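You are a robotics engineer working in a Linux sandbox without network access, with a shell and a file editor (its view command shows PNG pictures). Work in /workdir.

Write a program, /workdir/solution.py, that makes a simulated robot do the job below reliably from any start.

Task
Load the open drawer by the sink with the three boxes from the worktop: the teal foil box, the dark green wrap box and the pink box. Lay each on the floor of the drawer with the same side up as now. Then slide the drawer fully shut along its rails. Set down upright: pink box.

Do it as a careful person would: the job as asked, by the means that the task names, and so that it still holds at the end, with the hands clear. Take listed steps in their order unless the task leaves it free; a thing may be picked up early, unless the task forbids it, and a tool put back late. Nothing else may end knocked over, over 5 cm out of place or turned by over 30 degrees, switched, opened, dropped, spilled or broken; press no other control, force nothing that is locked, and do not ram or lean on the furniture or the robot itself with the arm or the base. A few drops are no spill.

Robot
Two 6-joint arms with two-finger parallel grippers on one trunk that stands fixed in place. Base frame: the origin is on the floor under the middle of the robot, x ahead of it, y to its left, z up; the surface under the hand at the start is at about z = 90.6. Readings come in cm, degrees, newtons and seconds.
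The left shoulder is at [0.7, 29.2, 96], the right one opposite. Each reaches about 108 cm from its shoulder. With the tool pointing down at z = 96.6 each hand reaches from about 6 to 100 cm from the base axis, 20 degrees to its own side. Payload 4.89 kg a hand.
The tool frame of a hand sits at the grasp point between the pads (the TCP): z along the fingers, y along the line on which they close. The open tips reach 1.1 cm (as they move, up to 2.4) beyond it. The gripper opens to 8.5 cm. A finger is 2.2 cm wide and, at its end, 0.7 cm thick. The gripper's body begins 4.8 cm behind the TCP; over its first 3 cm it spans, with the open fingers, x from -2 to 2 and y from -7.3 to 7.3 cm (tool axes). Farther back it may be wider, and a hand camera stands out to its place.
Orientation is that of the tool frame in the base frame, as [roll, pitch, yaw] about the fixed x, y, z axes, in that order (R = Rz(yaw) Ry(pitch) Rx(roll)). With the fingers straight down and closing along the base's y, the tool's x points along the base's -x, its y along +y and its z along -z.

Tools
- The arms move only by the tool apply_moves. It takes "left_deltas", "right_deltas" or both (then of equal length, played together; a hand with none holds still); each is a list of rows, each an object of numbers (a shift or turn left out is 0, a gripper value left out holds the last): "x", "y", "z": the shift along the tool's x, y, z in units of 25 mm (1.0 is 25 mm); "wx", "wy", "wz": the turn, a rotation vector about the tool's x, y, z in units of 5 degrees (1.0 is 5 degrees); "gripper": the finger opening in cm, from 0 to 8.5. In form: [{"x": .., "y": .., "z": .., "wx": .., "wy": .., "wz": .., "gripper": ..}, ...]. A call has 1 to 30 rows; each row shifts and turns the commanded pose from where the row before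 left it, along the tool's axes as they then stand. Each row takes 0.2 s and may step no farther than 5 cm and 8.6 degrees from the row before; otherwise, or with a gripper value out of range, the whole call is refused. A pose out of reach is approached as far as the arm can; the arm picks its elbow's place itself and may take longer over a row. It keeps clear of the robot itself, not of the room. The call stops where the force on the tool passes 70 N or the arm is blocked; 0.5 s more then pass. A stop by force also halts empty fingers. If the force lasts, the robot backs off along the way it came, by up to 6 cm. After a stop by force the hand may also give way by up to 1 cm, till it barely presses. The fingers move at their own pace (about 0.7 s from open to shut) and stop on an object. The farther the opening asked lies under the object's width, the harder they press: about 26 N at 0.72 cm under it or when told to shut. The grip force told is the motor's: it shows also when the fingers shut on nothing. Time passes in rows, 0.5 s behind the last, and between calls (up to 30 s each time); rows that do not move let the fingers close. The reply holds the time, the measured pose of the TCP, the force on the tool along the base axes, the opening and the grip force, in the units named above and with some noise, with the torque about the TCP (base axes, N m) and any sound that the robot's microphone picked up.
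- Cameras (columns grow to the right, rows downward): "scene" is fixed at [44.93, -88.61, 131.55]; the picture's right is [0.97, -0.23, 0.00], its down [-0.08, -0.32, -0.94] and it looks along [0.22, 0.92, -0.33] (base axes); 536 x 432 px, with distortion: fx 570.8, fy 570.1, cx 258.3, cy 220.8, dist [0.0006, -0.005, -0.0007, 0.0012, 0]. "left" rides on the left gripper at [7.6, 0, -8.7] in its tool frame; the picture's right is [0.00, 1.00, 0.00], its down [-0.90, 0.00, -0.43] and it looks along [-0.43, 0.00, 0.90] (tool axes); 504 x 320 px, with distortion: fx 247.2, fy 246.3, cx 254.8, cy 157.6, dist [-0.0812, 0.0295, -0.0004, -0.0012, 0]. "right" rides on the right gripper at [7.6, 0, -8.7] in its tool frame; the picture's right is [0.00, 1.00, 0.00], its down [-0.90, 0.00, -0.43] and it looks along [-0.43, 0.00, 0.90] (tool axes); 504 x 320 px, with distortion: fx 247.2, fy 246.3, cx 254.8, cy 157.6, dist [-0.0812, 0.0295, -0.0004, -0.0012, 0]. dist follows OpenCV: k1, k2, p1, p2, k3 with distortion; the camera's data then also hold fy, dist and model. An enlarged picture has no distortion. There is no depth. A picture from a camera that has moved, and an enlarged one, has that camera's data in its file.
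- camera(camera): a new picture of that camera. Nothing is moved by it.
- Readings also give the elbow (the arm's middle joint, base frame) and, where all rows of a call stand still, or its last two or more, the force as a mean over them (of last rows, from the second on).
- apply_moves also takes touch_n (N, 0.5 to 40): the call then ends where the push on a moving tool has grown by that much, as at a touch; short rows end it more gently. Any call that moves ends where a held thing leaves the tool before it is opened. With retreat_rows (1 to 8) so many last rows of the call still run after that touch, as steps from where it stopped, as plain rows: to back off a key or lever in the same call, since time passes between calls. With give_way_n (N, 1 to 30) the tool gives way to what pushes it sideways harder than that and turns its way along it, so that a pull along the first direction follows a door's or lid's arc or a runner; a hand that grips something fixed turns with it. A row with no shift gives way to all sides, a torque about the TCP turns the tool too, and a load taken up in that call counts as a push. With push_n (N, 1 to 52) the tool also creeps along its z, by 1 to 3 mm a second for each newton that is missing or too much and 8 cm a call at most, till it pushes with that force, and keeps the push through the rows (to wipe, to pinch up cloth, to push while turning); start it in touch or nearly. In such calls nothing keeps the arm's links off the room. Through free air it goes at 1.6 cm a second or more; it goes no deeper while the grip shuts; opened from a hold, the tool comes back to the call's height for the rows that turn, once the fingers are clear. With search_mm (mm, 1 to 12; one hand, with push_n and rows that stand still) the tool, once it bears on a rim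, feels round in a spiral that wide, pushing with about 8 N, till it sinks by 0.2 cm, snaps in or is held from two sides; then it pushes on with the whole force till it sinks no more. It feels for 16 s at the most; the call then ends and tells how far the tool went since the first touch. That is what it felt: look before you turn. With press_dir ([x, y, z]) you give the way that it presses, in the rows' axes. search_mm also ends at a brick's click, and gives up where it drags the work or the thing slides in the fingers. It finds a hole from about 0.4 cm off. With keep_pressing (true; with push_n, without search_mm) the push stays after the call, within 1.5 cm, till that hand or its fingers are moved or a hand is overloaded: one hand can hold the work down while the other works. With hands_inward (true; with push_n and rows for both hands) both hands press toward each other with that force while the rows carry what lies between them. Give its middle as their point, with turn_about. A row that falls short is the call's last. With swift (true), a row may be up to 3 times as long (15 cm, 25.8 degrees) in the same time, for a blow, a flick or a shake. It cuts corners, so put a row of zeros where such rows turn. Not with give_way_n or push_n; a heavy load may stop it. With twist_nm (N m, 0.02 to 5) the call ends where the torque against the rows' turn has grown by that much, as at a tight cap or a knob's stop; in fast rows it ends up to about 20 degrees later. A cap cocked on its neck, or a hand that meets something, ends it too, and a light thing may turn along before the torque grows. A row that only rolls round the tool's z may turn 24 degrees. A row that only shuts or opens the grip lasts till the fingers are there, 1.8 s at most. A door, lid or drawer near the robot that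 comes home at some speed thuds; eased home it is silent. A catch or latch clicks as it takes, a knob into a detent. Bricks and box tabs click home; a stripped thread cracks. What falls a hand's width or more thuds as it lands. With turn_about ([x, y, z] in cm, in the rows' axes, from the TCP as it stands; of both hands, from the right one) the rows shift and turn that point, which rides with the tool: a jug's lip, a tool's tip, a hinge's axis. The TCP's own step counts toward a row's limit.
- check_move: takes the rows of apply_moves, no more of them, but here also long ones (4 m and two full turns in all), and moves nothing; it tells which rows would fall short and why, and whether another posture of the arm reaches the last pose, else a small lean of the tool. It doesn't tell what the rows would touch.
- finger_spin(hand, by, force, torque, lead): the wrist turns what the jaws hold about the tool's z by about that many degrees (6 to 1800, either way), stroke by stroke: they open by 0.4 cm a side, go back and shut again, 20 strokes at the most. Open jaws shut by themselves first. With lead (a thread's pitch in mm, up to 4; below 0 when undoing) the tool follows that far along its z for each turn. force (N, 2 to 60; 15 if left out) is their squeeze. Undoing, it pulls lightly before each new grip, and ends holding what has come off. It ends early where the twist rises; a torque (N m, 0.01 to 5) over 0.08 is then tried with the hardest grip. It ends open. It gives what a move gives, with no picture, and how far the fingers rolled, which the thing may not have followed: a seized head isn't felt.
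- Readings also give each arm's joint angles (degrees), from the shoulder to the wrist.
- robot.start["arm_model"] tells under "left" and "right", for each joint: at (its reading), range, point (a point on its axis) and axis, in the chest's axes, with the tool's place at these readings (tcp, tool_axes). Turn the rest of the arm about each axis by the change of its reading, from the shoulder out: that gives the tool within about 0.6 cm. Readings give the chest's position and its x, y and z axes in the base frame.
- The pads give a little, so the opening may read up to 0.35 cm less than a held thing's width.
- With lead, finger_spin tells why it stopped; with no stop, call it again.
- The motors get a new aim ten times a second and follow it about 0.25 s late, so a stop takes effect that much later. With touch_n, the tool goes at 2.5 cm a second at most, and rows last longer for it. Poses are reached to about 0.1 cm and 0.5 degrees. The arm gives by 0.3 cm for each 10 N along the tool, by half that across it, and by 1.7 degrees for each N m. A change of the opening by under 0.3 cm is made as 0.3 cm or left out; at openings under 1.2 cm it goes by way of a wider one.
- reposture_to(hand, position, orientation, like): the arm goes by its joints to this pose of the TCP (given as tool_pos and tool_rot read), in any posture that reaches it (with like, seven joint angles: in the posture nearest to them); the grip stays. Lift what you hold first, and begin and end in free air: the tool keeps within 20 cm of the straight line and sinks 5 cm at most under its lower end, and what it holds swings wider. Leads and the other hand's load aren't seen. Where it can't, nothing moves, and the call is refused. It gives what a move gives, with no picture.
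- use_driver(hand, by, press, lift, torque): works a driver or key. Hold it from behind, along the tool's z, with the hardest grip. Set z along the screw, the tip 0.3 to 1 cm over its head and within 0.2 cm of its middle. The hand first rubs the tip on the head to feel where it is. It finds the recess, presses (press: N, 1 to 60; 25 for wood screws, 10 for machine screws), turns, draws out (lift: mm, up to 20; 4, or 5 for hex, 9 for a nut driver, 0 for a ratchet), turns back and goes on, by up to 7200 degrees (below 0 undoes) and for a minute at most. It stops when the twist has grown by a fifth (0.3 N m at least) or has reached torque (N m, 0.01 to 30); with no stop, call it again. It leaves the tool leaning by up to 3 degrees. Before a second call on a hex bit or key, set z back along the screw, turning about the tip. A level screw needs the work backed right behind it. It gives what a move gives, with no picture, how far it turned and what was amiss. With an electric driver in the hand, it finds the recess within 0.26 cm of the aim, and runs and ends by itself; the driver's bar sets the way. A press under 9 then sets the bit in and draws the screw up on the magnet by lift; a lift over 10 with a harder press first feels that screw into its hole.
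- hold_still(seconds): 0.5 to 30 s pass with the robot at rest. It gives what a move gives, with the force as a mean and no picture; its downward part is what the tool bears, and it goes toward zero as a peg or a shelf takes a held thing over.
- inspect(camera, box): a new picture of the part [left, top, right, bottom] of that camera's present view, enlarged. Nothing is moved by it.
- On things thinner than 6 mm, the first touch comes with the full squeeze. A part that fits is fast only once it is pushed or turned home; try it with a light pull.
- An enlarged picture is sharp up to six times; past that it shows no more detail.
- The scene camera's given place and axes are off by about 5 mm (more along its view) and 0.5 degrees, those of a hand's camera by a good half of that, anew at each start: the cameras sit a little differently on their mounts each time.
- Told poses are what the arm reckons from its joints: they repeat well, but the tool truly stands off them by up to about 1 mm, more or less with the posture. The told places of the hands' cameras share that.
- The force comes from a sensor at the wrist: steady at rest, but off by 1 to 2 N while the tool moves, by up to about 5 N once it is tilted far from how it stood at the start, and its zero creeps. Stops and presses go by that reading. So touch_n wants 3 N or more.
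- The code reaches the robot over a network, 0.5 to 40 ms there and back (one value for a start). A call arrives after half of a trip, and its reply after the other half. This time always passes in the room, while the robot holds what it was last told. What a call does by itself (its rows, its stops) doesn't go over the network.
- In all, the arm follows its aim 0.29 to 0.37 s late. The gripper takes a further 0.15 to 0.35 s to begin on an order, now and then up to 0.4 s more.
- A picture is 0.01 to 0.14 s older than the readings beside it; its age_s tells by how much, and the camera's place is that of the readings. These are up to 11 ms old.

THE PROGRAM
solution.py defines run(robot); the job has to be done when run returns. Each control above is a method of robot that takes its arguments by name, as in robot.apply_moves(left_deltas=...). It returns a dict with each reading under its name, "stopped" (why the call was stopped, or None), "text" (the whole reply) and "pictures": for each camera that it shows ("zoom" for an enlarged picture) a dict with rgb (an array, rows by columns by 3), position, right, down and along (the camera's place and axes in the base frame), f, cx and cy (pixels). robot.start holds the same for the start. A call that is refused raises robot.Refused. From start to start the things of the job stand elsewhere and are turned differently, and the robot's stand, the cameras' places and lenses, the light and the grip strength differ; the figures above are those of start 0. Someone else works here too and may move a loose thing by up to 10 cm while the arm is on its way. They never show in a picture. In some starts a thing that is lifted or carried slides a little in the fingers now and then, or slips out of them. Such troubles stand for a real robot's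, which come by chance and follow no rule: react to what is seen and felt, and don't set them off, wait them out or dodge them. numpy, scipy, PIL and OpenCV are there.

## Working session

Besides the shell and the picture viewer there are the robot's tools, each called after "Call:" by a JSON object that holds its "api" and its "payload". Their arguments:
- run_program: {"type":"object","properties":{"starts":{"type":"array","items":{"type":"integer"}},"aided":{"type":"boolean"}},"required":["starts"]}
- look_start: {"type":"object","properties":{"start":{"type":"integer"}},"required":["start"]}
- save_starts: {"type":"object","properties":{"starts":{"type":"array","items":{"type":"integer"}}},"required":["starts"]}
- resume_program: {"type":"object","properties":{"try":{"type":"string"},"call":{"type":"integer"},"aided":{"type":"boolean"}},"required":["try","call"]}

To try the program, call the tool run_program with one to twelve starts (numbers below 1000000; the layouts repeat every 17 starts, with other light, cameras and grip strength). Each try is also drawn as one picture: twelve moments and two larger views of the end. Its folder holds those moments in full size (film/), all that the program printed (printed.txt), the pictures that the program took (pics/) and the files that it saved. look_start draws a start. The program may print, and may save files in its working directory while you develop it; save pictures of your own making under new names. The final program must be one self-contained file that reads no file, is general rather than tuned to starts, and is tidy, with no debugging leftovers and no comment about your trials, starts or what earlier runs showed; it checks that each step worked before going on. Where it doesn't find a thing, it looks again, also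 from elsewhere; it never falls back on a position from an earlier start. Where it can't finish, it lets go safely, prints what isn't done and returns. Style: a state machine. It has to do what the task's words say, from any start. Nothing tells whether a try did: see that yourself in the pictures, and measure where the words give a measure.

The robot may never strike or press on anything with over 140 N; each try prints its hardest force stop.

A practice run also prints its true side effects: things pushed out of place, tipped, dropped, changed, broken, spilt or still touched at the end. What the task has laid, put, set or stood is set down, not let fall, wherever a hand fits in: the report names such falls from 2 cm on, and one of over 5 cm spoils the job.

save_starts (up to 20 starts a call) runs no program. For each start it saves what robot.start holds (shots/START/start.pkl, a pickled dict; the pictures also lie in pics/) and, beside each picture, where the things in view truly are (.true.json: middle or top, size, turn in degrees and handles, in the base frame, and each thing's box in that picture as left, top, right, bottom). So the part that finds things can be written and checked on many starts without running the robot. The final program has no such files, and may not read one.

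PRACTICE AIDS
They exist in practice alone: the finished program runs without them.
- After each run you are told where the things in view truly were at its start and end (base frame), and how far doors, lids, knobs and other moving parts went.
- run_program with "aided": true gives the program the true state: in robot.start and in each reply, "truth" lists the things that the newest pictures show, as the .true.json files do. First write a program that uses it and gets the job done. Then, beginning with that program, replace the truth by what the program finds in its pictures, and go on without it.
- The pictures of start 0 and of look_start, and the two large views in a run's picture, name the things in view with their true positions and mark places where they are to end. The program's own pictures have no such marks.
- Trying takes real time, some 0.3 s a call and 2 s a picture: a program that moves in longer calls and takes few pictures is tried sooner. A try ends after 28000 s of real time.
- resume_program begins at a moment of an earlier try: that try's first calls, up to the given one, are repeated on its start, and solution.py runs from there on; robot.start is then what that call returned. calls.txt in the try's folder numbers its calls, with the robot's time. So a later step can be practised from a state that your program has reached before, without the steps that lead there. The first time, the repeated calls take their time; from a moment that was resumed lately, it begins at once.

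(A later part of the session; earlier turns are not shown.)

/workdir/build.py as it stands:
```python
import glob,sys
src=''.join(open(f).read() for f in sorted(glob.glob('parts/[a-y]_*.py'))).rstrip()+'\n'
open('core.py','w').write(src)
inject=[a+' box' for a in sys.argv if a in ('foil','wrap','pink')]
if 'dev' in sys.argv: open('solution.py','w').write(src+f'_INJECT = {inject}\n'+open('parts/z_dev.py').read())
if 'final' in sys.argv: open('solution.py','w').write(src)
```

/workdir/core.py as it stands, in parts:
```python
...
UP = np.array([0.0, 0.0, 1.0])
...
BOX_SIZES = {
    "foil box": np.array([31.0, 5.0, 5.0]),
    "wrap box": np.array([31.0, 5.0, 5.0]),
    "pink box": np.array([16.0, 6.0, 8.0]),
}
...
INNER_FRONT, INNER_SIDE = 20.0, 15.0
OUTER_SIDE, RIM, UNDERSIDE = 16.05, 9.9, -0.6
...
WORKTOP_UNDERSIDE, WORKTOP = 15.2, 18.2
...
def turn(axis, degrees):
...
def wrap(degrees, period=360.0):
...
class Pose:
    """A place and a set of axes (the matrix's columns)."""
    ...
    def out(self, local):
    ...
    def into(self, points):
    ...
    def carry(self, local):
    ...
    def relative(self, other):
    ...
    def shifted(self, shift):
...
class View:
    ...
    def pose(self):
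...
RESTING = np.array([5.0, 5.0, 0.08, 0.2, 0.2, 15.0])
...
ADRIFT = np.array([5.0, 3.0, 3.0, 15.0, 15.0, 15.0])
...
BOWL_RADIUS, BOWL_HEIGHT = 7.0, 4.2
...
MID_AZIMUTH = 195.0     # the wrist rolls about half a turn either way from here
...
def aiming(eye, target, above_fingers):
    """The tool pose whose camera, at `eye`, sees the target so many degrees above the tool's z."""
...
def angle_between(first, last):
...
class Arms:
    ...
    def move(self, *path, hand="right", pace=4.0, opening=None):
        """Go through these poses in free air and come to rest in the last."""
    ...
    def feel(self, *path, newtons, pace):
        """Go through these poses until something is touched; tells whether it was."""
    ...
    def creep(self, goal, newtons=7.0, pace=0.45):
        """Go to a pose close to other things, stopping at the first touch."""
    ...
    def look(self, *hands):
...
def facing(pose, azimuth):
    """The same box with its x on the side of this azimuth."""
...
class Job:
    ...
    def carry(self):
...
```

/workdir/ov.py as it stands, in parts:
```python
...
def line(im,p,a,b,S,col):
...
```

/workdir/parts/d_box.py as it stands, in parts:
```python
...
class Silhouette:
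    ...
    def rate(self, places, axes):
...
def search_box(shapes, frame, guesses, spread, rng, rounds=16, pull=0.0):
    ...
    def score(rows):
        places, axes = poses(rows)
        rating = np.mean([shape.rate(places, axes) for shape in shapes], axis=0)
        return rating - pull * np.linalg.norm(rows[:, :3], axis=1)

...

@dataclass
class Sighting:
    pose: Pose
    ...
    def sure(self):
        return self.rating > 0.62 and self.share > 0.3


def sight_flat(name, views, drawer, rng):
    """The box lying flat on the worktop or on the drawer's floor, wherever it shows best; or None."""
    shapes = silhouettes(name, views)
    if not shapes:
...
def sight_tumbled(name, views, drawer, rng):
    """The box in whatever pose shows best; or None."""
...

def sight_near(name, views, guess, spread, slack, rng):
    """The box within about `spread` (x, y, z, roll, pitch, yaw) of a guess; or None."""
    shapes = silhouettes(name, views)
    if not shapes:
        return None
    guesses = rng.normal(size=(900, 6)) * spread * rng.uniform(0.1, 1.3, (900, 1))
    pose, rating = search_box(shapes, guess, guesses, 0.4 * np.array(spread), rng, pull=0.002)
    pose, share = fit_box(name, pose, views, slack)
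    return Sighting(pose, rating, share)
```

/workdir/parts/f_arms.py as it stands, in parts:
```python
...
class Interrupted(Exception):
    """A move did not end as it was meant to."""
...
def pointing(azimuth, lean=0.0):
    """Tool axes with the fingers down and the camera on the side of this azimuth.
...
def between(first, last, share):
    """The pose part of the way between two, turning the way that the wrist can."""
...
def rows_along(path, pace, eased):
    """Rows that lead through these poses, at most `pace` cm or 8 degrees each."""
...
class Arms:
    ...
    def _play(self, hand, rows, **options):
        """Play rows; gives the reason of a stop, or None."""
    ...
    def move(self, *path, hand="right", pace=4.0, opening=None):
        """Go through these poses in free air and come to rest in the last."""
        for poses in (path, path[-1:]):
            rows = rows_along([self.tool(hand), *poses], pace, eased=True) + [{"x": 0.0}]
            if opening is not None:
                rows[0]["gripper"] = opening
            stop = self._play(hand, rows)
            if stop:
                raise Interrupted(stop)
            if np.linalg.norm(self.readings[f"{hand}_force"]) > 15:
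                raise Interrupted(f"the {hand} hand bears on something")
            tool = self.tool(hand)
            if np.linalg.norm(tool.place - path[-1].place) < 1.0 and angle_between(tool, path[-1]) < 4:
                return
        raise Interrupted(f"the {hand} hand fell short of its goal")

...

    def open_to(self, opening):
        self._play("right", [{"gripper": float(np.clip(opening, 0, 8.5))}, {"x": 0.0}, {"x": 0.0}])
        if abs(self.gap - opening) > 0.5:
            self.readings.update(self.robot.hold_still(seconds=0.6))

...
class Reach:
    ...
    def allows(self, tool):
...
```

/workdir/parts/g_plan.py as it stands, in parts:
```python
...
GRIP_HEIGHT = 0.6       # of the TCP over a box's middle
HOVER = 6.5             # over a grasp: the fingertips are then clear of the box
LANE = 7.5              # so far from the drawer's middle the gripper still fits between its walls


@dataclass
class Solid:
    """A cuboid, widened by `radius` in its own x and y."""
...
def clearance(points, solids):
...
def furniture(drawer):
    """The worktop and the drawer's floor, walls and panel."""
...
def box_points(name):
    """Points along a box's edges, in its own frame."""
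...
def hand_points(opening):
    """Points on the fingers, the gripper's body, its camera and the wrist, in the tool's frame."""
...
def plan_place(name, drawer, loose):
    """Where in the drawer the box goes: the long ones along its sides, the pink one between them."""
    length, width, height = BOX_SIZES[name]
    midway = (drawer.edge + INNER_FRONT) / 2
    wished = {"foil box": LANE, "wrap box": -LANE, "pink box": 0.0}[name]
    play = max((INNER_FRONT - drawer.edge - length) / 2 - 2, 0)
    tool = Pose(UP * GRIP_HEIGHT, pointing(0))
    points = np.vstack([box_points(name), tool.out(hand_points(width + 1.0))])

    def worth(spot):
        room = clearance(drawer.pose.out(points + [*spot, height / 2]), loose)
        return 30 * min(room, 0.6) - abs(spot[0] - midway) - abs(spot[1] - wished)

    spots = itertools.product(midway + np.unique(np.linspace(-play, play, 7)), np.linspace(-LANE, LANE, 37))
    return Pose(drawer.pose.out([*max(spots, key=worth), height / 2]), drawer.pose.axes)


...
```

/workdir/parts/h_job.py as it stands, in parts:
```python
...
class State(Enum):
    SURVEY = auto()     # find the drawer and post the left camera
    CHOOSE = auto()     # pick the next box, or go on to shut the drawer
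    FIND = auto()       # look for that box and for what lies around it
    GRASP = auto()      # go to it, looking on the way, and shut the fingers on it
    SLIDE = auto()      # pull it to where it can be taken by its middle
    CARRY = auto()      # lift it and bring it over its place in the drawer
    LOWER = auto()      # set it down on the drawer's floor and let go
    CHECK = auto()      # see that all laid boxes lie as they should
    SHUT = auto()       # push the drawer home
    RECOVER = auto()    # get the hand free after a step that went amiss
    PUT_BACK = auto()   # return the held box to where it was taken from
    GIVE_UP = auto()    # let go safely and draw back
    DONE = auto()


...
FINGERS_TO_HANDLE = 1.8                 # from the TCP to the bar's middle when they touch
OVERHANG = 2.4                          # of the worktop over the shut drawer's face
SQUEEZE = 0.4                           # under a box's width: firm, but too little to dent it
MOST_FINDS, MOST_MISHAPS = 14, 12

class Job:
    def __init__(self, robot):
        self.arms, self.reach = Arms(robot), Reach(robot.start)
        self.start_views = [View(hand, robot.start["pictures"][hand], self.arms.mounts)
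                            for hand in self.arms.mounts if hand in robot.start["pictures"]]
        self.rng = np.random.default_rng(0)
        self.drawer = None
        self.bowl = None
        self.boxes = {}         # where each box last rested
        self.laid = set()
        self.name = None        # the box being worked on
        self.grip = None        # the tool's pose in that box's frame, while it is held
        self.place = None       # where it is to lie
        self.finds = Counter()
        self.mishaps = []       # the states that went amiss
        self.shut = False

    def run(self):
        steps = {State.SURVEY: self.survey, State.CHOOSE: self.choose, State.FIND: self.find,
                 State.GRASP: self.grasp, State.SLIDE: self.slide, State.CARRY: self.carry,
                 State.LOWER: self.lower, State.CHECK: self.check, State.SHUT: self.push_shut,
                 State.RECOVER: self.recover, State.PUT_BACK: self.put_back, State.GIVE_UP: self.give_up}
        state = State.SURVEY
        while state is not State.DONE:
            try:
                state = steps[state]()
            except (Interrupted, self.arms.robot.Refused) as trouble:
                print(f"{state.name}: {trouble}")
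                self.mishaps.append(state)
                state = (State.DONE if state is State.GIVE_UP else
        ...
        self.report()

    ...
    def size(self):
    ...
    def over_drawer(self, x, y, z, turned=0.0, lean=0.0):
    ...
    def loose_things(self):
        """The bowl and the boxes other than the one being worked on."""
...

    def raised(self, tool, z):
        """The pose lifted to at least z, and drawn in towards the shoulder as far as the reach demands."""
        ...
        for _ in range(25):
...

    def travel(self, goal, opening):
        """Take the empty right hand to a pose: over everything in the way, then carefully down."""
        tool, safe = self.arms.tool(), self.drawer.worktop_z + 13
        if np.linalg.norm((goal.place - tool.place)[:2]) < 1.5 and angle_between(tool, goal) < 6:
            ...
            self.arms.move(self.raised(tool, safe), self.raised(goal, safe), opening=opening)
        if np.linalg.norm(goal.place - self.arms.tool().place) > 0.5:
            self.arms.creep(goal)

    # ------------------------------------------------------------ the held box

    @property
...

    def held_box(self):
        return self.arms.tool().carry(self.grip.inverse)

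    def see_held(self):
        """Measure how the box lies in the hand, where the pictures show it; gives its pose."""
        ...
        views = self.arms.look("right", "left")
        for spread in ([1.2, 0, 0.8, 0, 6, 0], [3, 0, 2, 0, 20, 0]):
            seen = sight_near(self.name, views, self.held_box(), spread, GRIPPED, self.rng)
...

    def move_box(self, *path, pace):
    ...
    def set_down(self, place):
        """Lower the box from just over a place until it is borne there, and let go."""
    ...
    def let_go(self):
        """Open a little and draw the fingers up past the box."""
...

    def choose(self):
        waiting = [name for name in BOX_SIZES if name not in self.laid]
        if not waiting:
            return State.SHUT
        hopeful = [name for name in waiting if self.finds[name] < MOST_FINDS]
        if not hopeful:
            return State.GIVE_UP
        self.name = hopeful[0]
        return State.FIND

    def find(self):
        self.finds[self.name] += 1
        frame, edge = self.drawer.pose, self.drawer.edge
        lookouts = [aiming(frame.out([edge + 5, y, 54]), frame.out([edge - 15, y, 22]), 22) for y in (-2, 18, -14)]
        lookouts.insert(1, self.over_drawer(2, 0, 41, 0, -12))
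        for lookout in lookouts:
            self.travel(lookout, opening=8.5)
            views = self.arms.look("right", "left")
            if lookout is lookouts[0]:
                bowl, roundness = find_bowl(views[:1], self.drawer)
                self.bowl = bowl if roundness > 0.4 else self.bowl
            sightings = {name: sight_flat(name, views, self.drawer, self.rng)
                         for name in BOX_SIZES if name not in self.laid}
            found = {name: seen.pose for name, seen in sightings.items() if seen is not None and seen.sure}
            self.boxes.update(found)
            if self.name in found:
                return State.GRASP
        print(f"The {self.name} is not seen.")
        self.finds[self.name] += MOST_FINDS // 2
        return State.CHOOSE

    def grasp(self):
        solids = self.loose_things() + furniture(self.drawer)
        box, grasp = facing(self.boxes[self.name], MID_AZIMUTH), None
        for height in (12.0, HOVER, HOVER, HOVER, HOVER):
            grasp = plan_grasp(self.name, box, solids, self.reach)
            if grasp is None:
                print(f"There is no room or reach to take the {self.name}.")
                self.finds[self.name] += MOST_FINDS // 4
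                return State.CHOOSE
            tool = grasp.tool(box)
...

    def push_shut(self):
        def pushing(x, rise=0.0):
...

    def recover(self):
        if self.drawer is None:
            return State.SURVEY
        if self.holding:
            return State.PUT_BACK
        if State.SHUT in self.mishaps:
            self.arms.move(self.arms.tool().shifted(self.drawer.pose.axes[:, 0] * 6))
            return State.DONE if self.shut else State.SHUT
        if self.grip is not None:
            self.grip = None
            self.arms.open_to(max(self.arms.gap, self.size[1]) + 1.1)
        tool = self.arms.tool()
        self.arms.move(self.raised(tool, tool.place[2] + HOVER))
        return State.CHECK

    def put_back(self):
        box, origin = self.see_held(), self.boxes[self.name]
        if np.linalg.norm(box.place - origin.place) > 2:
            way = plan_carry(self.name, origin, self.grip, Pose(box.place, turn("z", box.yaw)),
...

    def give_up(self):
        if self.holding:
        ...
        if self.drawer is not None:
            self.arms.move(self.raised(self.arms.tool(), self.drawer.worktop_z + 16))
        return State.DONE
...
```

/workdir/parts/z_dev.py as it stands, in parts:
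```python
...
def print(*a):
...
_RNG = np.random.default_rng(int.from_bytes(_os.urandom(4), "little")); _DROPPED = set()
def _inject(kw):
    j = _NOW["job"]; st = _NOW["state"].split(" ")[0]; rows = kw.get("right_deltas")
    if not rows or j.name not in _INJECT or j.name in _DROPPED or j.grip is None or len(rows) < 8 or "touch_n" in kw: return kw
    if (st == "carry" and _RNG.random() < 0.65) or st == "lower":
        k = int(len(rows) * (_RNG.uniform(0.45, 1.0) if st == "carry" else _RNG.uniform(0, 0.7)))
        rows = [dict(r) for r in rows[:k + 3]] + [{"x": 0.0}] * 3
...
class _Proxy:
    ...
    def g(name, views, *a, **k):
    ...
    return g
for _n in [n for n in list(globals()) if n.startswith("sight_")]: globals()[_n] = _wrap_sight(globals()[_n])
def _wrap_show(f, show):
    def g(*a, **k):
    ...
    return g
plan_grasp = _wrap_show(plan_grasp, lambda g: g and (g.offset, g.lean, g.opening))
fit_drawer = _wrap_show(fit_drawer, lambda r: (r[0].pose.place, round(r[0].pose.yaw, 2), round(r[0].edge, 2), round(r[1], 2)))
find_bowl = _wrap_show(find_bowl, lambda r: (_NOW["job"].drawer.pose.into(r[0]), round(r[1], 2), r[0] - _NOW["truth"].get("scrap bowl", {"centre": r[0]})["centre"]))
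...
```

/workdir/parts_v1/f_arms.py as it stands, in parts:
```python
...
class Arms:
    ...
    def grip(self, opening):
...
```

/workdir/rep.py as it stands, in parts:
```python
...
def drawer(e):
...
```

```bash
cd /workdir && rm -rf parts_v2 && cp -r parts parts_v2 && python3 - <<'EOF'
import re
def sub(path, old, new):
    s = open(path).read()
    assert s.count(old) == 1, (path, old, s.count(old))
    open(path, "w").write(s.replace(old, new))

# ---- boxes
p = "parts/d_box.py"
sub(p, """        rating = np.mean([shape.rate(places, axes) for shape in shapes], axis=0)
""", """        rating = np.average([shape.rate(places, axes) for shape in shapes], axis=0,
                            weights=[min(shape.mass, 2000) for shape in shapes])
""")
sub(p, """        return self.rating > 0.62 and self.share > 0.3
""", """        return self.rating > 0.62 and self.share > 0.3

    @property
    def beyond_doubt(self):
        return self.rating > 0.68 and self.share > 0.55
""")
sub(p, '''def sight_near(''', '''def sight_anyhow(name, views, drawer, rng):
    """The box lying flat, unless another pose fits the pictures much better; or None."""
    flat = sight_flat(name, views, drawer, rng)
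    if flat is None or flat.beyond_doubt:
        return flat
    tumbled = sight_tumbled(name, views, drawer, rng)
    return tumbled if tumbled.rating + tumbled.share > flat.rating + flat.share + 0.3 else flat


def sight_near(''')

# ---- arms
p = "parts/f_arms.py"
sub(p, """                rows[0]["gripper"] = opening
""", """                rows[0]["gripper"] = float(np.clip(opening, 0, 8.5))
""")
sub(p, '''    def open_to(self, opening):''', '''    def rub(self, goal, newtons):
        """Go to a pose while pressing on what lies under the fingers."""
        stop = self._play("right", rows_along([self.tool(), goal], 0.3, eased=True), push_n=newtons)
        if stop:
            raise Interrupted(stop)

    def open_to(self, opening):''')

# ---- planning
p = "parts/g_plan.py"
s = open(p).read()
head = s[:s.index("@dataclass\nclass Grasp:")]
head = head.replace('''LANE = 7.5              # so far from the drawer's middle the gripper still fits between its walls
''', '''LANE = 7.5              # so far from the drawer's middle the gripper still fits between its walls
BALANCE = 4.5           # gripped farther from its middle, a lifted box would swing down
LANES = {"foil box": LANE, "wrap box": -LANE, "pink box": 0.0}
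''')
tail = '''def tilt(axes):
    """The angle between a z axis and the vertical line."""
    return float(np.degrees(np.arccos(min(abs(axes[2, 2]), 1.0))))


def lies_on(level, name, box, drawer):
    """Whether the box lies flat on the worktop (WORKTOP) or on the drawer's floor (0)."""
    return tilt(box.axes) < 6 and abs(drawer.pose.into(box.place)[2] - level - BOX_SIZES[name][2] / 2) < 1.2


@dataclass
class Grasp:
    offset: float   # along the box from its middle
    lean: float
    opening: float

    def tool(self, box, hover=0.0):
        return box.carry(Pose(np.array([self.offset, 0, GRIP_HEIGHT + hover]), pointing(0, self.lean)))


def plan_grasp(name, box, drawer, loose, reach):
    """The squarest grasp near the box's middle for which there is room and reach; or None.

    Far from its middle a box is only taken on the worktop, along which it can be slid.
    """
    length, width, _ = BOX_SIZES[name]
    farthest = length // 2 - 1 if lies_on(WORKTOP, name, box, drawer) else BALANCE // 1
    itself, solids = Solid(box, BOX_SIZES[name] / 2), loose + furniture(drawer)
    rises = np.arange(0, 20, 1.5)[:, None, None]
    way = box.axes[:, 2] * np.minimum(rises, HOVER) + UP * np.maximum(rises - HOVER, 0)
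    best, least = None, np.inf
    for offset, lean, spare in itertools.product(
            sorted(np.arange(-farthest, farthest + 1), key=abs), sorted(range(-40, 41, 10), key=abs), (2.5, 1.4)):
        grasp = Grasp(offset, lean, min(width + spare, 8.5))
        cost = abs(offset) + 0.3 * abs(lean) + (2.5 - spare)
        if cost >= least:
            continue
        tool = grasp.tool(box)
        open_hand = tool.out(hand_points(grasp.opening))
        if not reach.allows(grasp.tool(box, HOVER)) or clearance(open_hand, [itself]) < 0.5:
            continue
        room = clearance(np.vstack([open_hand, tool.out(hand_points(width))]) + way, solids)
        cost += 4 * max(0.8 - room, 0) + 0.5 * max(tilt(tool.axes) - 35, 0)
        if room > 0.15 and cost < least:
            best, least = grasp, cost
    return best


def intrusion(body, path, solids):
    """By how much a body's points, led through these poses, come too near to a solid.

    Too near is under a centimetre, or nearer than they are at first.
    """
    swept = np.vstack([between(a, b, share).out(body)
                       for a, b in zip(path, path[1:]) for share in np.linspace(0.1, 1, 10)])
    first = path[0].out(body)
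    return max([min(solid.distance(first).min(), 1.0) - solid.distance(swept).min() for solid in solids], default=0.0)


def plan_drag(name, box, drawer, loose, reach):
    """A pose close by on the drawer's floor in which the box could be taken; or None."""
    for distance, heading in itertools.product((2, 4, 6), (90, -90, 0, 180, 45, -45, 135, -135)):
        there = box.shifted(distance * turn("z", box.yaw + heading)[:, 0])
        if (intrusion(box_points(name), [box, there], loose + furniture(drawer)) < 0.2
                and plan_grasp(name, there, drawer, loose, reach) is not None):
            return there
    return None


def free_spots(name, box, grip, drawer, loose, reach, swings):
    """Poses on the worktop, the nearest first, where the box can be let go and taken by its middle."""
    here, worktop = drawer.pose.into(box.place), furniture(drawer)[0]
    spots = itertools.product(drawer.edge - np.arange(6, 15, 1.5), np.arange(-16, 16.1, 2), swings)
    for x, y, swing in sorted(spots, key=lambda s: abs(s[0] - here[0]) + abs(s[1] - here[1]) + 0.1 * abs(s[2])):
        there = Pose(drawer.pose.out([x, y, WORKTOP + BOX_SIZES[name][2] / 2]), turn("z", box.yaw + swing))
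        if (reach.allows(Grasp(0, 0, 8.5).tool(there, 11))
                and clearance(there.out(box_points(name)), loose) > 2.8
                and clearance(there.carry(grip).out(hand_points(8.5)), [*loose, worktop]) > 0.2):
            yield there


def plan_slide(name, box, grip, drawer, loose, reach):
    """A way along the worktop to a free spot; or None."""
    here = drawer.pose.into(box.place)
    for there in free_spots(name, box, grip, drawer, loose, reach, swings=[0]):
        place = drawer.pose.into(there.place)
        for corner in ([place[0], here[1]], place[:2], [here[0], place[1]]):
            path = [Pose(drawer.pose.out([*spot, place[2]]), there.axes) for spot in (here[:2], corner, place[:2])]
            if intrusion(box_points(name), path, loose) < 0.15:
                return path
    return None


def plan_place(name, drawer, loose):
    """Where in the drawer the box goes, as near to its lane as there is room; or None."""
    length, width, height = BOX_SIZES[name]
    midway = (drawer.edge + INNER_FRONT) / 2
    play = max((INNER_FRONT - drawer.edge - length) / 2 - 2, 0)
    points = np.vstack([box_points(name), Grasp(0, 0, 0).tool(ORIGIN).out(hand_points(width + 1.0))])
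    spots = itertools.product(midway + np.unique(np.linspace(-play, play, 7)), np.linspace(-LANE, LANE, 37))
    room = {(x, y): clearance(drawer.pose.out(points + [x, y, height / 2]), loose) for x, y in spots}
    best = max(room, key=lambda spot: 30 * min(room[spot], 0.6) - abs(spot[0] - midway) - abs(spot[1] - LANES[name]))
    return Pose(drawer.pose.out([*best, height / 2]), drawer.pose.axes) if room[best] > -0.1 else None


def plan_carry(name, box, grip, place, drawer, loose):
    """The lowest clear way up from where a box is to above a place, never over the bare floor.

    Its last three poses are the leg on which the box is turned.
    """
    here, there = drawer.pose.into(box.place), drawer.pose.into(place.place)
    foot = drawer.pose.into(box.out(box_points(name)))[:, 2].min()
    front, lane = max(here[0], drawer.edge - 7), np.clip(here[1], -9, 9)
    detours = [[(here[0], lane)], [(front, lane)], [(front, here[1]), (front, lane)]] if there[2] < WORKTOP else [[]]
    body = np.vstack([box_points(name), grip.out(hand_points(BOX_SIZES[name][1]))])
    heights = [z for z in (2.0, 6.5, 9.5, WORKTOP + 2, WORKTOP + BOWL_HEIGHT + 1.5, WORKTOP + 10) if z > foot - 0.5]
    best, least = None, np.inf
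    for height, corners, (begin, end) in itertools.product(
            heights or [foot], detours, ((0.05, 0.55), (0.25, 0.75), (0.5, 1.0))):
        path = [Pose(drawer.pose.out([*spot, here[2] + height - foot]), box.axes) for spot in (here[:2], *corners)]
        last = Pose(drawer.pose.out([*there[:2], height + BOX_SIZES[name][2] / 2]), place.axes)
        path += [Pose(between(path[-1], last, share).place, axes) for share, axes in
                 ((begin, box.axes), (end, place.axes), (1.0, place.axes))]
        crowding = intrusion(body, [box, *path], loose + furniture(drawer))
        if crowding < least - 0.1:
            best, least = path, crowding
        if least < 0.3:
            break
    return best


'''
tail = tail.replace('''    points = np.vstack([box_points(name), Grasp(0, 0, 0).tool(ORIGIN).out(hand_points(width + 1.0))])
''', '''    tool = Pose(UP * GRIP_HEIGHT, pointing(0))
    points = np.vstack([box_points(name), tool.out(hand_points(width + 1.0))])
''')
open(p, "w").write(head + tail)
EOF
cat t_cov.py | head -60; cat t_any.py
```

```text
import os; os.environ['OMP_NUM_THREADS']='1'; os.environ['OPENBLAS_NUM_THREADS']='1'
from dev import *
import core as S, collections
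rng=np.random.default_rng(0); C=collections.Counter(); bad=[]
for s in range(17):
    d,th=load(s); c=np.array(th['wrap cabinet drawer inside']['top']); dr=S.Drawer(S.Pose(c,S.turn('z',135))); R=S.Reach(d)
    B={n:S.facing(tpose(S,th[NAMES[n]]),195) for n in NAMES}
    w=dr.pose.into(B['wrap box'].place); bowl=S.Solid(S.Pose(dr.pose.out([-37.1,w[1]+26,20.3]),np.eye(3)),S.UP*2.1,7)
    for i,n in enumerate(NAMES):
        loose=[S.Solid(B[k],S.BOX_SIZES[k]/2) for k in list(NAMES)[i+1:]]+[bowl]
        for _ in range(25):
            a=rng.uniform(0,6.283); b=B[n].shifted(np.array([np.cos(a),np.sin(a),0])*rng.uniform(4,10)); p=dr.pose.into(b.place)
            if S.clearance(b.out(S.box_points(n)),loose)<0.2 or p[0]>-15 or (n=='pink box' and p[1]>26): continue
            g=S.plan_grasp(n,b,loose+S.furniture(dr),R)
            if g is None: k='nograsp'
            elif g.lean==0 and abs(g.offset)<2.8: k='direct'
            elif S.plan_slide(n,b,b.relative(g.tool(b)),dr,loose,R): k='slide'
            else: k='noslide' if abs(g.offset)>4.5 else 'lean carry'
            C[n,k]+=1
            if k.startswith('no'): bad.append((s,n,k,p[:2].round(1),g and (float(g.offset),g.lean),round(S.clearance(b.out(S.box_points(n)),loose),1)))
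for k in sorted(C): print(k,C[k])
for b in bad[:40]: print(*b)
import os; os.environ['OMP_NUM_THREADS']='1'; os.environ['OPENBLAS_NUM_THREADS']='1'
from rep import *
import glob,sys,time
from multiprocessing import Pool
cv2.setNumThreads(1)
def job(run):
    E=logged(run); ns=sorted(E); out=[]; seen=set()
    # check view followed by find view(s)
    for n in ns:
        e=E[n]
        if e['tag'].startswith('check') and e['cam']=='right' and n+1 in E:
            nx=[m for m in ns if m>n+1 and E[m]['cam']=='right'][:1]
            if nx and not E[nx[0]]['tag'].startswith('find'): nx=[]
            V=[view(E[m]) for m in [n,n+1]+nx]; d=drawer(e); T=E[(nx or [n+1])[0]]['truth']
            for k,t in NAMES.items():
                if t not in T or 'centre' not in T[t]: continue
                t=T[t]; key=(k,tuple(np.round(t['centre'])),t['tilt'])
                if key in seen: continue
                seen.add(key); rng=np.random.default_rng(0)
                a=S.sight_flat(k,V,d,rng); t0=time.time(); b=S.sight_tumbled(k,V,d,rng)
                if a is None: out.append((run,n,k,t['tilt'],None)); continue
                out.append((run,n,k,t['tilt'],dict(z=d.pose.into(t['centre'])[2],ar=a.rating,as_=a.share,ae=np.linalg.norm(a.pose.place-t['centre']),br=b.rating,bs=b.share,be=np.linalg.norm(b.pose.place-t['centre']),bt=np.degrees(np.arccos(b.pose.axes[2,2])),bp=np.degrees(np.arcsin(abs(b.pose.axes[2,0]))),bz=d.pose.into(b.pose.place)[2],t=time.time()-t0,nv=len(V))))
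    return out
if __name__=='__main__':
    runs=sorted(os.path.basename(r) for a in sys.argv[1:] for r in glob.glob(f'runs/{a}*'))
    R=sum(Pool(4).map(job,runs),[]); pickle.dump(R,open('any.pkl','wb'))
    flat=[r for r in R if r[4] and r[3]==0 and (abs(r[4]['z']-2.5)<.8 or abs(r[4]['z']-4)<.6 or abs(r[4]['z']-20.7)<.8 or abs(r[4]['z']-22.2)<.6)]
    A=np.array([[r[4][k] for k in ('ar','as_','ae','br','bs','be','bt','t')]+[r[4]['br']-r[4]['ar']] for r in flat]); print(len(A),'ar as ae br bs be bt t gain'); print(np.percentile(A,[0,5,50,95,100],axis=0))
    for r in R:
        if r not in flat or r[4]['br']-r[4]['ar']>.06 or r[4]['ae']>1: print(r[0][4:],r[1],r[2][:4],r[3],r[4] and ' '.join(f'{k}{v:.2f}' for k,v in r[4].items() if k!='t'))
```

```bash
cd /workdir && python3 - <<'EOF'
def sub(path, old, new):
    s = open(path).read()
    assert s.count(old) == 1, (path, old, s.count(old))
    open(path, "w").write(s.replace(old, new))
def between(path, start, end, new):
    s = open(path).read()
    i = s.index(start); j = s.index(end, i)
    open(path, "w").write(s[:i] + new + s[j:])
p = "parts/h_job.py"
between(p, "    SLIDE = auto()", "    DONE = auto()", '''    DRAG = auto()       # nudge it away from a wall or a neighbour that leaves no room for that
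    SLIDE = auto()      # pull it along the worktop to where it can be taken by its middle
    CARRY = auto()      # lift it and bring it over its place in the drawer
    PARK = auto()       # bring it over a free spot of the worktop, to be gripped anew
    LOWER = auto()      # set it down and let go
    CHECK = auto()      # see that all laid boxes lie as they should
    SHUT = auto()       # push the drawer home
    RECOVER = auto()    # get the hand free after a step that went amiss
    GIVE_UP = auto()    # let go safely and draw back
''')
sub(p, "MOST_FINDS, MOST_MISHAPS = 14, 12", "MOST_TRIES, MOST_MISHAPS = 16, 12")
sub(p, "        self.finds = Counter()\n", "        self.tries = Counter()\n")
between(p, "        steps = {State.SURVEY", "        state = State.SURVEY", '''        steps = {State.SURVEY: self.survey, State.CHOOSE: self.choose, State.FIND: self.find,
                 State.GRASP: self.grasp, State.DRAG: self.drag, State.SLIDE: self.slide,
                 State.CARRY: self.carry, State.PARK: self.park, State.LOWER: self.lower,
                 State.CHECK: self.check, State.SHUT: self.push_shut,
                 State.RECOVER: self.recover, State.GIVE_UP: self.give_up}
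''')
sub(p, '''    def raised(self, tool, z):''', '''    def lies_on(self, level, box=None):
        return lies_on(level, self.name, box or self.boxes[self.name], self.drawer)

    @property
    def safe_z(self):
        """A height at which the hand passes over everything."""
        tops = [pose.out(box_points(name))[:, 2].max() + 6 for name, pose in self.boxes.items()]
        return max([self.drawer.worktop_z + 13, *tops])

    def raised(self, tool, z):''')
between(p, "        tool, safe = self.arms.tool(), self.drawer.worktop_z + 13", "        if np.linalg.norm(goal.place - self.arms.tool().place) > 0.5", '''        tool = self.arms.tool()
        if np.linalg.norm((goal.place - tool.place)[:2]) < 1.5 and angle_between(tool, goal) < 6:
            self.arms.move(Pose(np.append(goal.place[:2], tool.place[2]), goal.axes), opening=opening)
        else:
            self.arms.move(self.raised(tool, max(self.safe_z, goal.place[2] - 5)),
                           self.raised(goal, self.safe_z), opening=opening)
''')
sub(p, '''    def held_box(self):''', '''    @property
    def well_held(self):
        """Whether the grip is deep, square and near the box's middle; more is let pass after many tries."""
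        along, _, height = self.grip.place
        lenience = 1.0 if self.tries[self.name] < MOST_TRIES / 2 else 2.0
        return abs(along) < BALANCE and height < GRIP_HEIGHT + 1.4 * lenience and tilt(self.grip.axes) < 12 * lenience

    def held_box(self):''')
sub(p, "[3, 0, 2, 0, 20, 0]", "[5, 0, 2, 0, 20, 0]")
between(p, "    def choose(self):", "    def push_shut(self):", '''    def choose(self):
        waiting = [name for name in BOX_SIZES if name not in self.laid]
        if not waiting:
            return State.SHUT
        hopeful = [name for name in waiting if self.tries[name] < MOST_TRIES]
        if not hopeful:
            return State.GIVE_UP
        if self.name not in hopeful:
            self.name = hopeful[0]
        return State.FIND

    def find(self):
        frame, edge = self.drawer.pose, self.drawer.edge
        front, *flanks = [aiming(frame.out([edge + 5, y, 54]), frame.out([edge - 15, y, 22]), 22) for y in (-2, 18, -14)]
        views = self.look_from(front)
        bowl, roundness = find_bowl(views[:1], self.drawer)
        self.bowl = bowl if roundness > 0.4 else self.bowl
        sightings = {name: sight_flat(name, views, self.drawer, self.rng) for name in BOX_SIZES if name not in self.laid}
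        found = {name: seen.pose for name, seen in sightings.items()
                 if seen and seen.beyond_doubt and lies_on(WORKTOP, name, seen.pose, self.drawer)}
        self.boxes.update(found)
        for lookouts in ([self.over_drawer(2, 0, 41, turned, -12) for turned in (0, 90)], flanks):
            if self.name in found:
                break
            views = views[:1] + self.look_from(*lookouts)
            sightings = {name: sight_anyhow(name, views, self.drawer, self.rng) for name in BOX_SIZES}
            found = {name: seen.pose for name, seen in sightings.items() if seen and seen.sure}
            self.boxes.update(found)
        if self.name not in found:
            return self.put_off(f"The {self.name} is not seen.")
        if self.lies_on(WORKTOP) and self.laid and not plan_place(self.name, self.drawer, self.loose_things()):
            self.name = max(self.laid, key=self.lane_error)
            self.laid.remove(self.name)
        return State.GRASP

    def grasp(self):
        self.tries[self.name] += 1
        if self.tries[self.name] > MOST_TRIES:
            return State.CHOOSE
        box = facing(self.boxes[self.name], MID_AZIMUTH)
        doubt = ([5, 5, 0, 0, 0, 12], RESTING) if self.lies_on(WORKTOP) else ([2, 1, 1, 4, 4, 4], ADRIFT)
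        for higher in (5.5, 0, 0, 0, 0):
            grasp = plan_grasp(self.name, box, self.drawer, self.loose_things(), self.reach)
            if grasp is None:
                return State.DRAG
            hover = grasp.tool(box, HOVER)
            self.travel(self.raised(hover, hover.place[2] + higher), grasp.opening)
            seen = sight_near(self.name, self.arms.look("right", "left"), box, *doubt, self.rng)
            if not (seen and seen.sure):
                return State.CHOOSE
            was, box = box, seen.pose
            self.boxes[self.name] = box
            if not higher and np.linalg.norm(box.place - was.place) < 0.8 and angle_between(box, was) < 3:
                break
        else:
            return State.CHOOSE
        self.arms.move(grasp.tool(box, HOVER))
        self.arms.creep(grasp.tool(box), newtons=5.0, pace=0.3)
        if abs(self.arms.gap - grasp.opening) > 0.3:
            raise Interrupted(f"a finger met something on the way down to the {self.name}")
        self.grip = box.relative(grasp.tool(box))
        self.arms.open_to(self.size[1] - SQUEEZE)
        self.see_held()
        if self.lies_on(WORKTOP) and (grasp.lean or abs(self.grip.place[0]) > 2.8):
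            return State.SLIDE
        return State.CARRY

    def drag(self):
        if not self.lies_on(0):
            return self.put_off(f"There is no room or reach to take the {self.name}.")
        box = facing(self.boxes[self.name], MID_AZIMUTH)
        box = Pose(box.place, turn("z", box.yaw))
        there = plan_drag(self.name, box, self.drawer, self.loose_things(), self.reach)
        if there is None:
            print(f"The {self.name} lies flat in the drawer, out of the fingers' reach; it is left there.")
            self.laid.add(self.name)
            return State.CHOOSE
        on_top = Pose(UP * (self.size[2] / 2 + FINGERTIPS), pointing(0))
        self.travel(box.carry(on_top).shifted(UP * 1.5), opening=0.0)
        if self.arms.feel(box.carry(on_top).shifted(-UP), newtons=4.0, pace=0.15):
            self.arms.rub(self.arms.tool().shifted(there.place - box.place), newtons=7.0)
        self.arms.move(self.arms.tool().shifted(UP * HOVER))
        return State.CHOOSE

    def slide(self):
        path = plan_slide(self.name, self.held_box(), self.grip, self.drawer, self.loose_things(), self.reach)
        if path is None and self.well_held:
            return State.CARRY
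        if path is not None:
            self.arms.feel(*(pose.shifted(UP * 0.4).carry(self.grip) for pose in path), newtons=10.0, pace=0.5)
            self.arms.feel(self.arms.tool().shifted(UP * -0.7), newtons=3.0, pace=0.15)
        self.let_go()
        return State.GRASP if path else self.put_off(f"There is no free way to slide the {self.name}.")

    def carry(self):
        loose = self.loose_things()
        self.place = plan_place(self.name, self.drawer, loose)
        if self.place is None or not self.well_held:
            return State.PARK
        way = plan_carry(self.name, self.held_box(), self.grip, self.place, self.drawer, loose)
        self.move_box(*way[:-3], pace=2.5)
        self.see_held()
        if not self.well_held:
            return State.PARK
        self.move_box(*way[-4:], pace=2.5)
        return State.LOWER

    def park(self):
        box, loose = self.held_box(), self.loose_things()
        swings = [swing for swing in range(-90, 91, 30) if abs(wrap(box.yaw + swing - MID_AZIMUTH)) < 90]
        self.place = next(free_spots(self.name, box, self.grip, self.drawer, loose, self.reach, swings), None)
        if self.place is None:
            raise Interrupted(f"there is no spot to set the {self.name} down")
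        self.move_box(*plan_carry(self.name, box, self.grip, self.place, self.drawer, loose), pace=2.0)
        return State.LOWER

    def lower(self):
        solids = self.loose_things() + furniture(self.drawer)
        for _ in range(2):
            height = self.see_held().place[2] - self.place.place[2]
            hand = self.place.carry(self.grip).out(hand_points(self.size[1]))
            if clearance(hand + UP * np.arange(0.5, 20, 1.5)[:, None, None], solids) < -0.4:
                raise Interrupted(f"the {self.name} sits so askew that the hand has no room to set it down")
            heights = [max(height, 1.2)] + [RIM - 1.4] * int(height > RIM)
            self.move_box(*(self.place.shifted(UP * z) for z in heights), pace=1.8)
            if height <= RIM:
                break
        self.set_down(self.place)
        if self.lies_on(0, self.place):
            self.laid.add(self.name)
        return State.CHECK

    def check(self):
        views = self.look_from(self.over_drawer(2, 0, 41, 0, -12))
        drawer, share = fit_drawer(self.drawer, views, dict(self.arms.mounts), slack=0.01)
        if share > 0.5 and abs(drawer.edge - self.drawer.edge) > 0.6:
            self.drawer = drawer
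        if self.name not in self.laid:      # astray, it may hide the others: they are judged once it is laid
            return State.CHOOSE
        for name in sorted(self.laid):
            seen = sight_anyhow(name, views, self.drawer, self.rng)
            if seen and seen.sure and lies_on(0, name, seen.pose, self.drawer):
                self.boxes[name] = seen.pose
            else:
                print(f"The {name} does not lie flat on the drawer's floor.")
                self.laid.remove(name)
        return State.CHOOSE

''')
between(p, "    def recover(self):", "    def give_up(self):", '''    def recover(self):
        if self.drawer is None:
            return State.SURVEY
        if self.holding:
            self.see_held()
            return State.PARK
        if State.SHUT in self.mishaps:
            self.arms.move(self.arms.tool().shifted(self.drawer.pose.axes[:, 0] * 6))
            return State.DONE if self.shut else State.SHUT
        if self.grip is not None:
            self.grip = None
            self.arms.open_to(max(self.arms.gap, self.size[1]) + 1.1)
        if self.arms.tool().place[2] < self.safe_z:
            self.draw_back()
        return State.CHECK

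''')
sub(p, '''    # ------------------------------------------------------------ the held box
''', '''    def draw_back(self):
        tool = self.arms.tool()
        self.arms.move(tool.shifted(-HOVER * tool.axes[:, 2]), pace=2.0)

    def look_from(self, *lookouts):
        """A view of the right hand from each of these poses, and one of the left."""
        views = []
        for lookout in lookouts:
            self.travel(lookout, opening=self.arms.gap)
            if self.arms.gap < 8:
                self.arms.open_to(8.5)
            views += self.arms.look("right")
        return views + self.arms.look("left")

    def lane_error(self, name):
        """How far the ends of a box in the drawer are off its lane."""
        ends = self.boxes[name].out([[side * BOX_SIZES[name][0] / 2, 0, 0] for side in (-1, 1)])
        return np.abs(self.drawer.pose.into(ends)[:, 1] - LANES[name]).max()

    def put_off(self, reason):
        print(reason)
        self.tries[self.name] += MOST_TRIES // 4
        return State.CHOOSE

    # ------------------------------------------------------------ the held box
''')
sub(p, "OVERHANG = 2.4 ", "FINGERTIPS = 2.4                        # beyond the TCP, when they are shut\nOVERHANG = 2.4 ")
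sub(p, "self.drawer.worktop_z + 16))", "self.safe_z + 3))")

p = "parts/z_dev.py"
sub(p, '''for _n in [n for n in list(globals()) if n.startswith("sight_")]:''', '''for _n in ("sight_flat", "sight_tumbled", "sight_near"):''')
sub(p, '''plan_grasp = _wrap_show(plan_grasp, lambda g: g and (g.offset, g.lean, g.opening))''', '''plan_grasp = _wrap_show(plan_grasp, lambda g: g and (float(g.offset), g.lean, float(g.opening)))
for _n in ("plan_drag", "plan_place"): globals()[_n] = _wrap_show(globals()[_n], lambda p: p and _NOW["job"].drawer.pose.into(p.place))''')
sub(p, '''    if (st == "carry" and _RNG.random() < 0.65) or st == "lower":
        k = int(len(rows) * (_RNG.uniform(0.45, 1.0) if st == "carry" else _RNG.uniform(0, 0.7)))''', '''    _NOW["legs"] = _NOW.get("legs", 0) + 1 if st == "carry" else 0
    if (st == "carry" and _NOW["legs"] % 2 == 0 and _RNG.random() < 0.65) or st == "lower":
        k = int(len(rows) * (_RNG.uniform(0.25, 1.0) if st == "carry" else _RNG.uniform(0, 0.7)))''')
sub(p, '''j.grip is None or len(rows) < 8 or''', '''j.grip is None or len(rows) < 4 or''')
EOF
python3 build.py dev && sed -i 's/S.plan_grasp(n,b,loose+S.furniture(dr),R)/S.plan_grasp(n,b,dr,loose,R)/' t_cov.py && (time python3 t_cov.py) 2>&1 | tail -30; python3 t_any.py 013 | cut -c1-170
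```

```text
('foil box', 'direct') 183
('foil box', 'slide') 29
('pink box', 'direct') 206
('pink box', 'slide') 8
('wrap box', 'direct') 32
('wrap box', 'slide') 302

real	0m28.332s
user	0m27.499s
sys	0m0.209s
24 ar as ae br bs be bt t gain
[[ 0.79  0.44  0.07  0.8   0.44  0.18  0.27  0.37  0.  ]
 [ 0.81  0.56  0.09  0.83  0.55  0.23  0.49  0.38  0.  ]
 [ 0.85  0.78  0.34  0.86  0.79  0.49  2.1   0.76  0.01]
 [ 0.89  0.9   0.48  0.91  0.88  1.45 20.93  1.21  0.03]
 [ 0.9   0.91  0.55  0.92  0.88  1.94 89.61  1.28  0.03]]
start29 116 wrap 65 z15.28 ar0.59 as_0.18 ae5.49 br0.87 bs0.77 be0.26 bt64.80 bp64.29 bz15.31 nv3.00
start29 164 pink 20 z24.88 ar0.74 as_0.37 ae4.00 br0.88 bs0.82 be0.22 bt21.20 bp18.75 bz24.86 nv3.00
start30 43 foil 90 z2.17 ar0.83 as_0.62 ae0.37 br0.85 bs0.75 be0.61 bt11.35 bp0.00 bz2.23 nv3.00
start30 91 wrap 39 z11.47 ar0.53 as_0.28 ae10.61 br0.76 bs0.70 be0.64 bt41.02 bp39.46 bz11.97 nv3.00
start31 152 pink 88 z6.31 ar0.80 as_0.41 ae2.67 br0.85 bs0.77 be0.69 bt83.36 bp25.21 bz5.76 nv3.00
start32 43 foil 69 z15.61 ar0.55 as_0.13 ae5.24 br0.84 bs0.76 be0.66 bt67.30 bp67.29 bz15.40 nv3.00
start32 153 foil 160 z7.71 ar0.52 as_0.07 ae14.70 br0.81 bs0.64 be0.68 bt21.12 bp19.94 bz8.12 nv3.00
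start32 153 wrap 81 z8.51 ar0.61 as_0.35 ae6.15 br0.85 bs0.75 be0.86 bt23.37 bp21.52 bz7.89 nv3.00
start32 194 pink 90 z7.91 ar0.65 as_0.21 ae3.95 br0.92 bs0.88 be0.33 bt87.85 bp42.55 bz7.78 nv3.00
start33 43 foil 63 z14.83 ar0.60 as_0.20 ae6.54 br0.92 bs0.90 be0.14 bt63.24 bp63.14 bz14.89 nv3.00
start33 261 foil 151 z9.53 ar0.55 as_0.13 ae11.29 br0.87 bs0.65 be0.44 bt32.95 bp29.30 bz9.22 nv3.00
start33 261 wrap 20 z7.43 ar0.53 as_0.23 ae6.00 br0.79 bs0.42 be8.61 bt18.48 bp15.77 bz10.47 nv3.00
start33 309 pink 77 z12.83 ar0.62 as_0.24 ae9.26 br0.89 bs0.88 be0.22 bt76.56 bp35.05 bz13.02 nv3.00
start34 43 foil 66 z15.08 ar0.56 as_0.18 ae7.02 br0.85 bs0.75 be0.44 bt64.60 bp64.41 bz15.40 nv3.00
start34 203 foil 160 z7.48 ar0.47 as_0.05 ae13.70 br0.68 bs0.90 be0.62 bt20.91 bp20.43 bz8.03 nv3.00
```

```bash
cd /workdir && python3 build.py dev foil wrap && python3 -c "import solution" && cat tr.sh
```

```text
#!/bin/bash
# tr.sh run from to
sed -e 's/np.float64//g; s/stopped in row \([0-9]*\) (right hand): the force on the tool changed[^|]*/TOUCH /; s/  */ /g' runs/$1/trace.txt | sed -n "${2:-1},${3:-\$}p" | cut -c1-190
```

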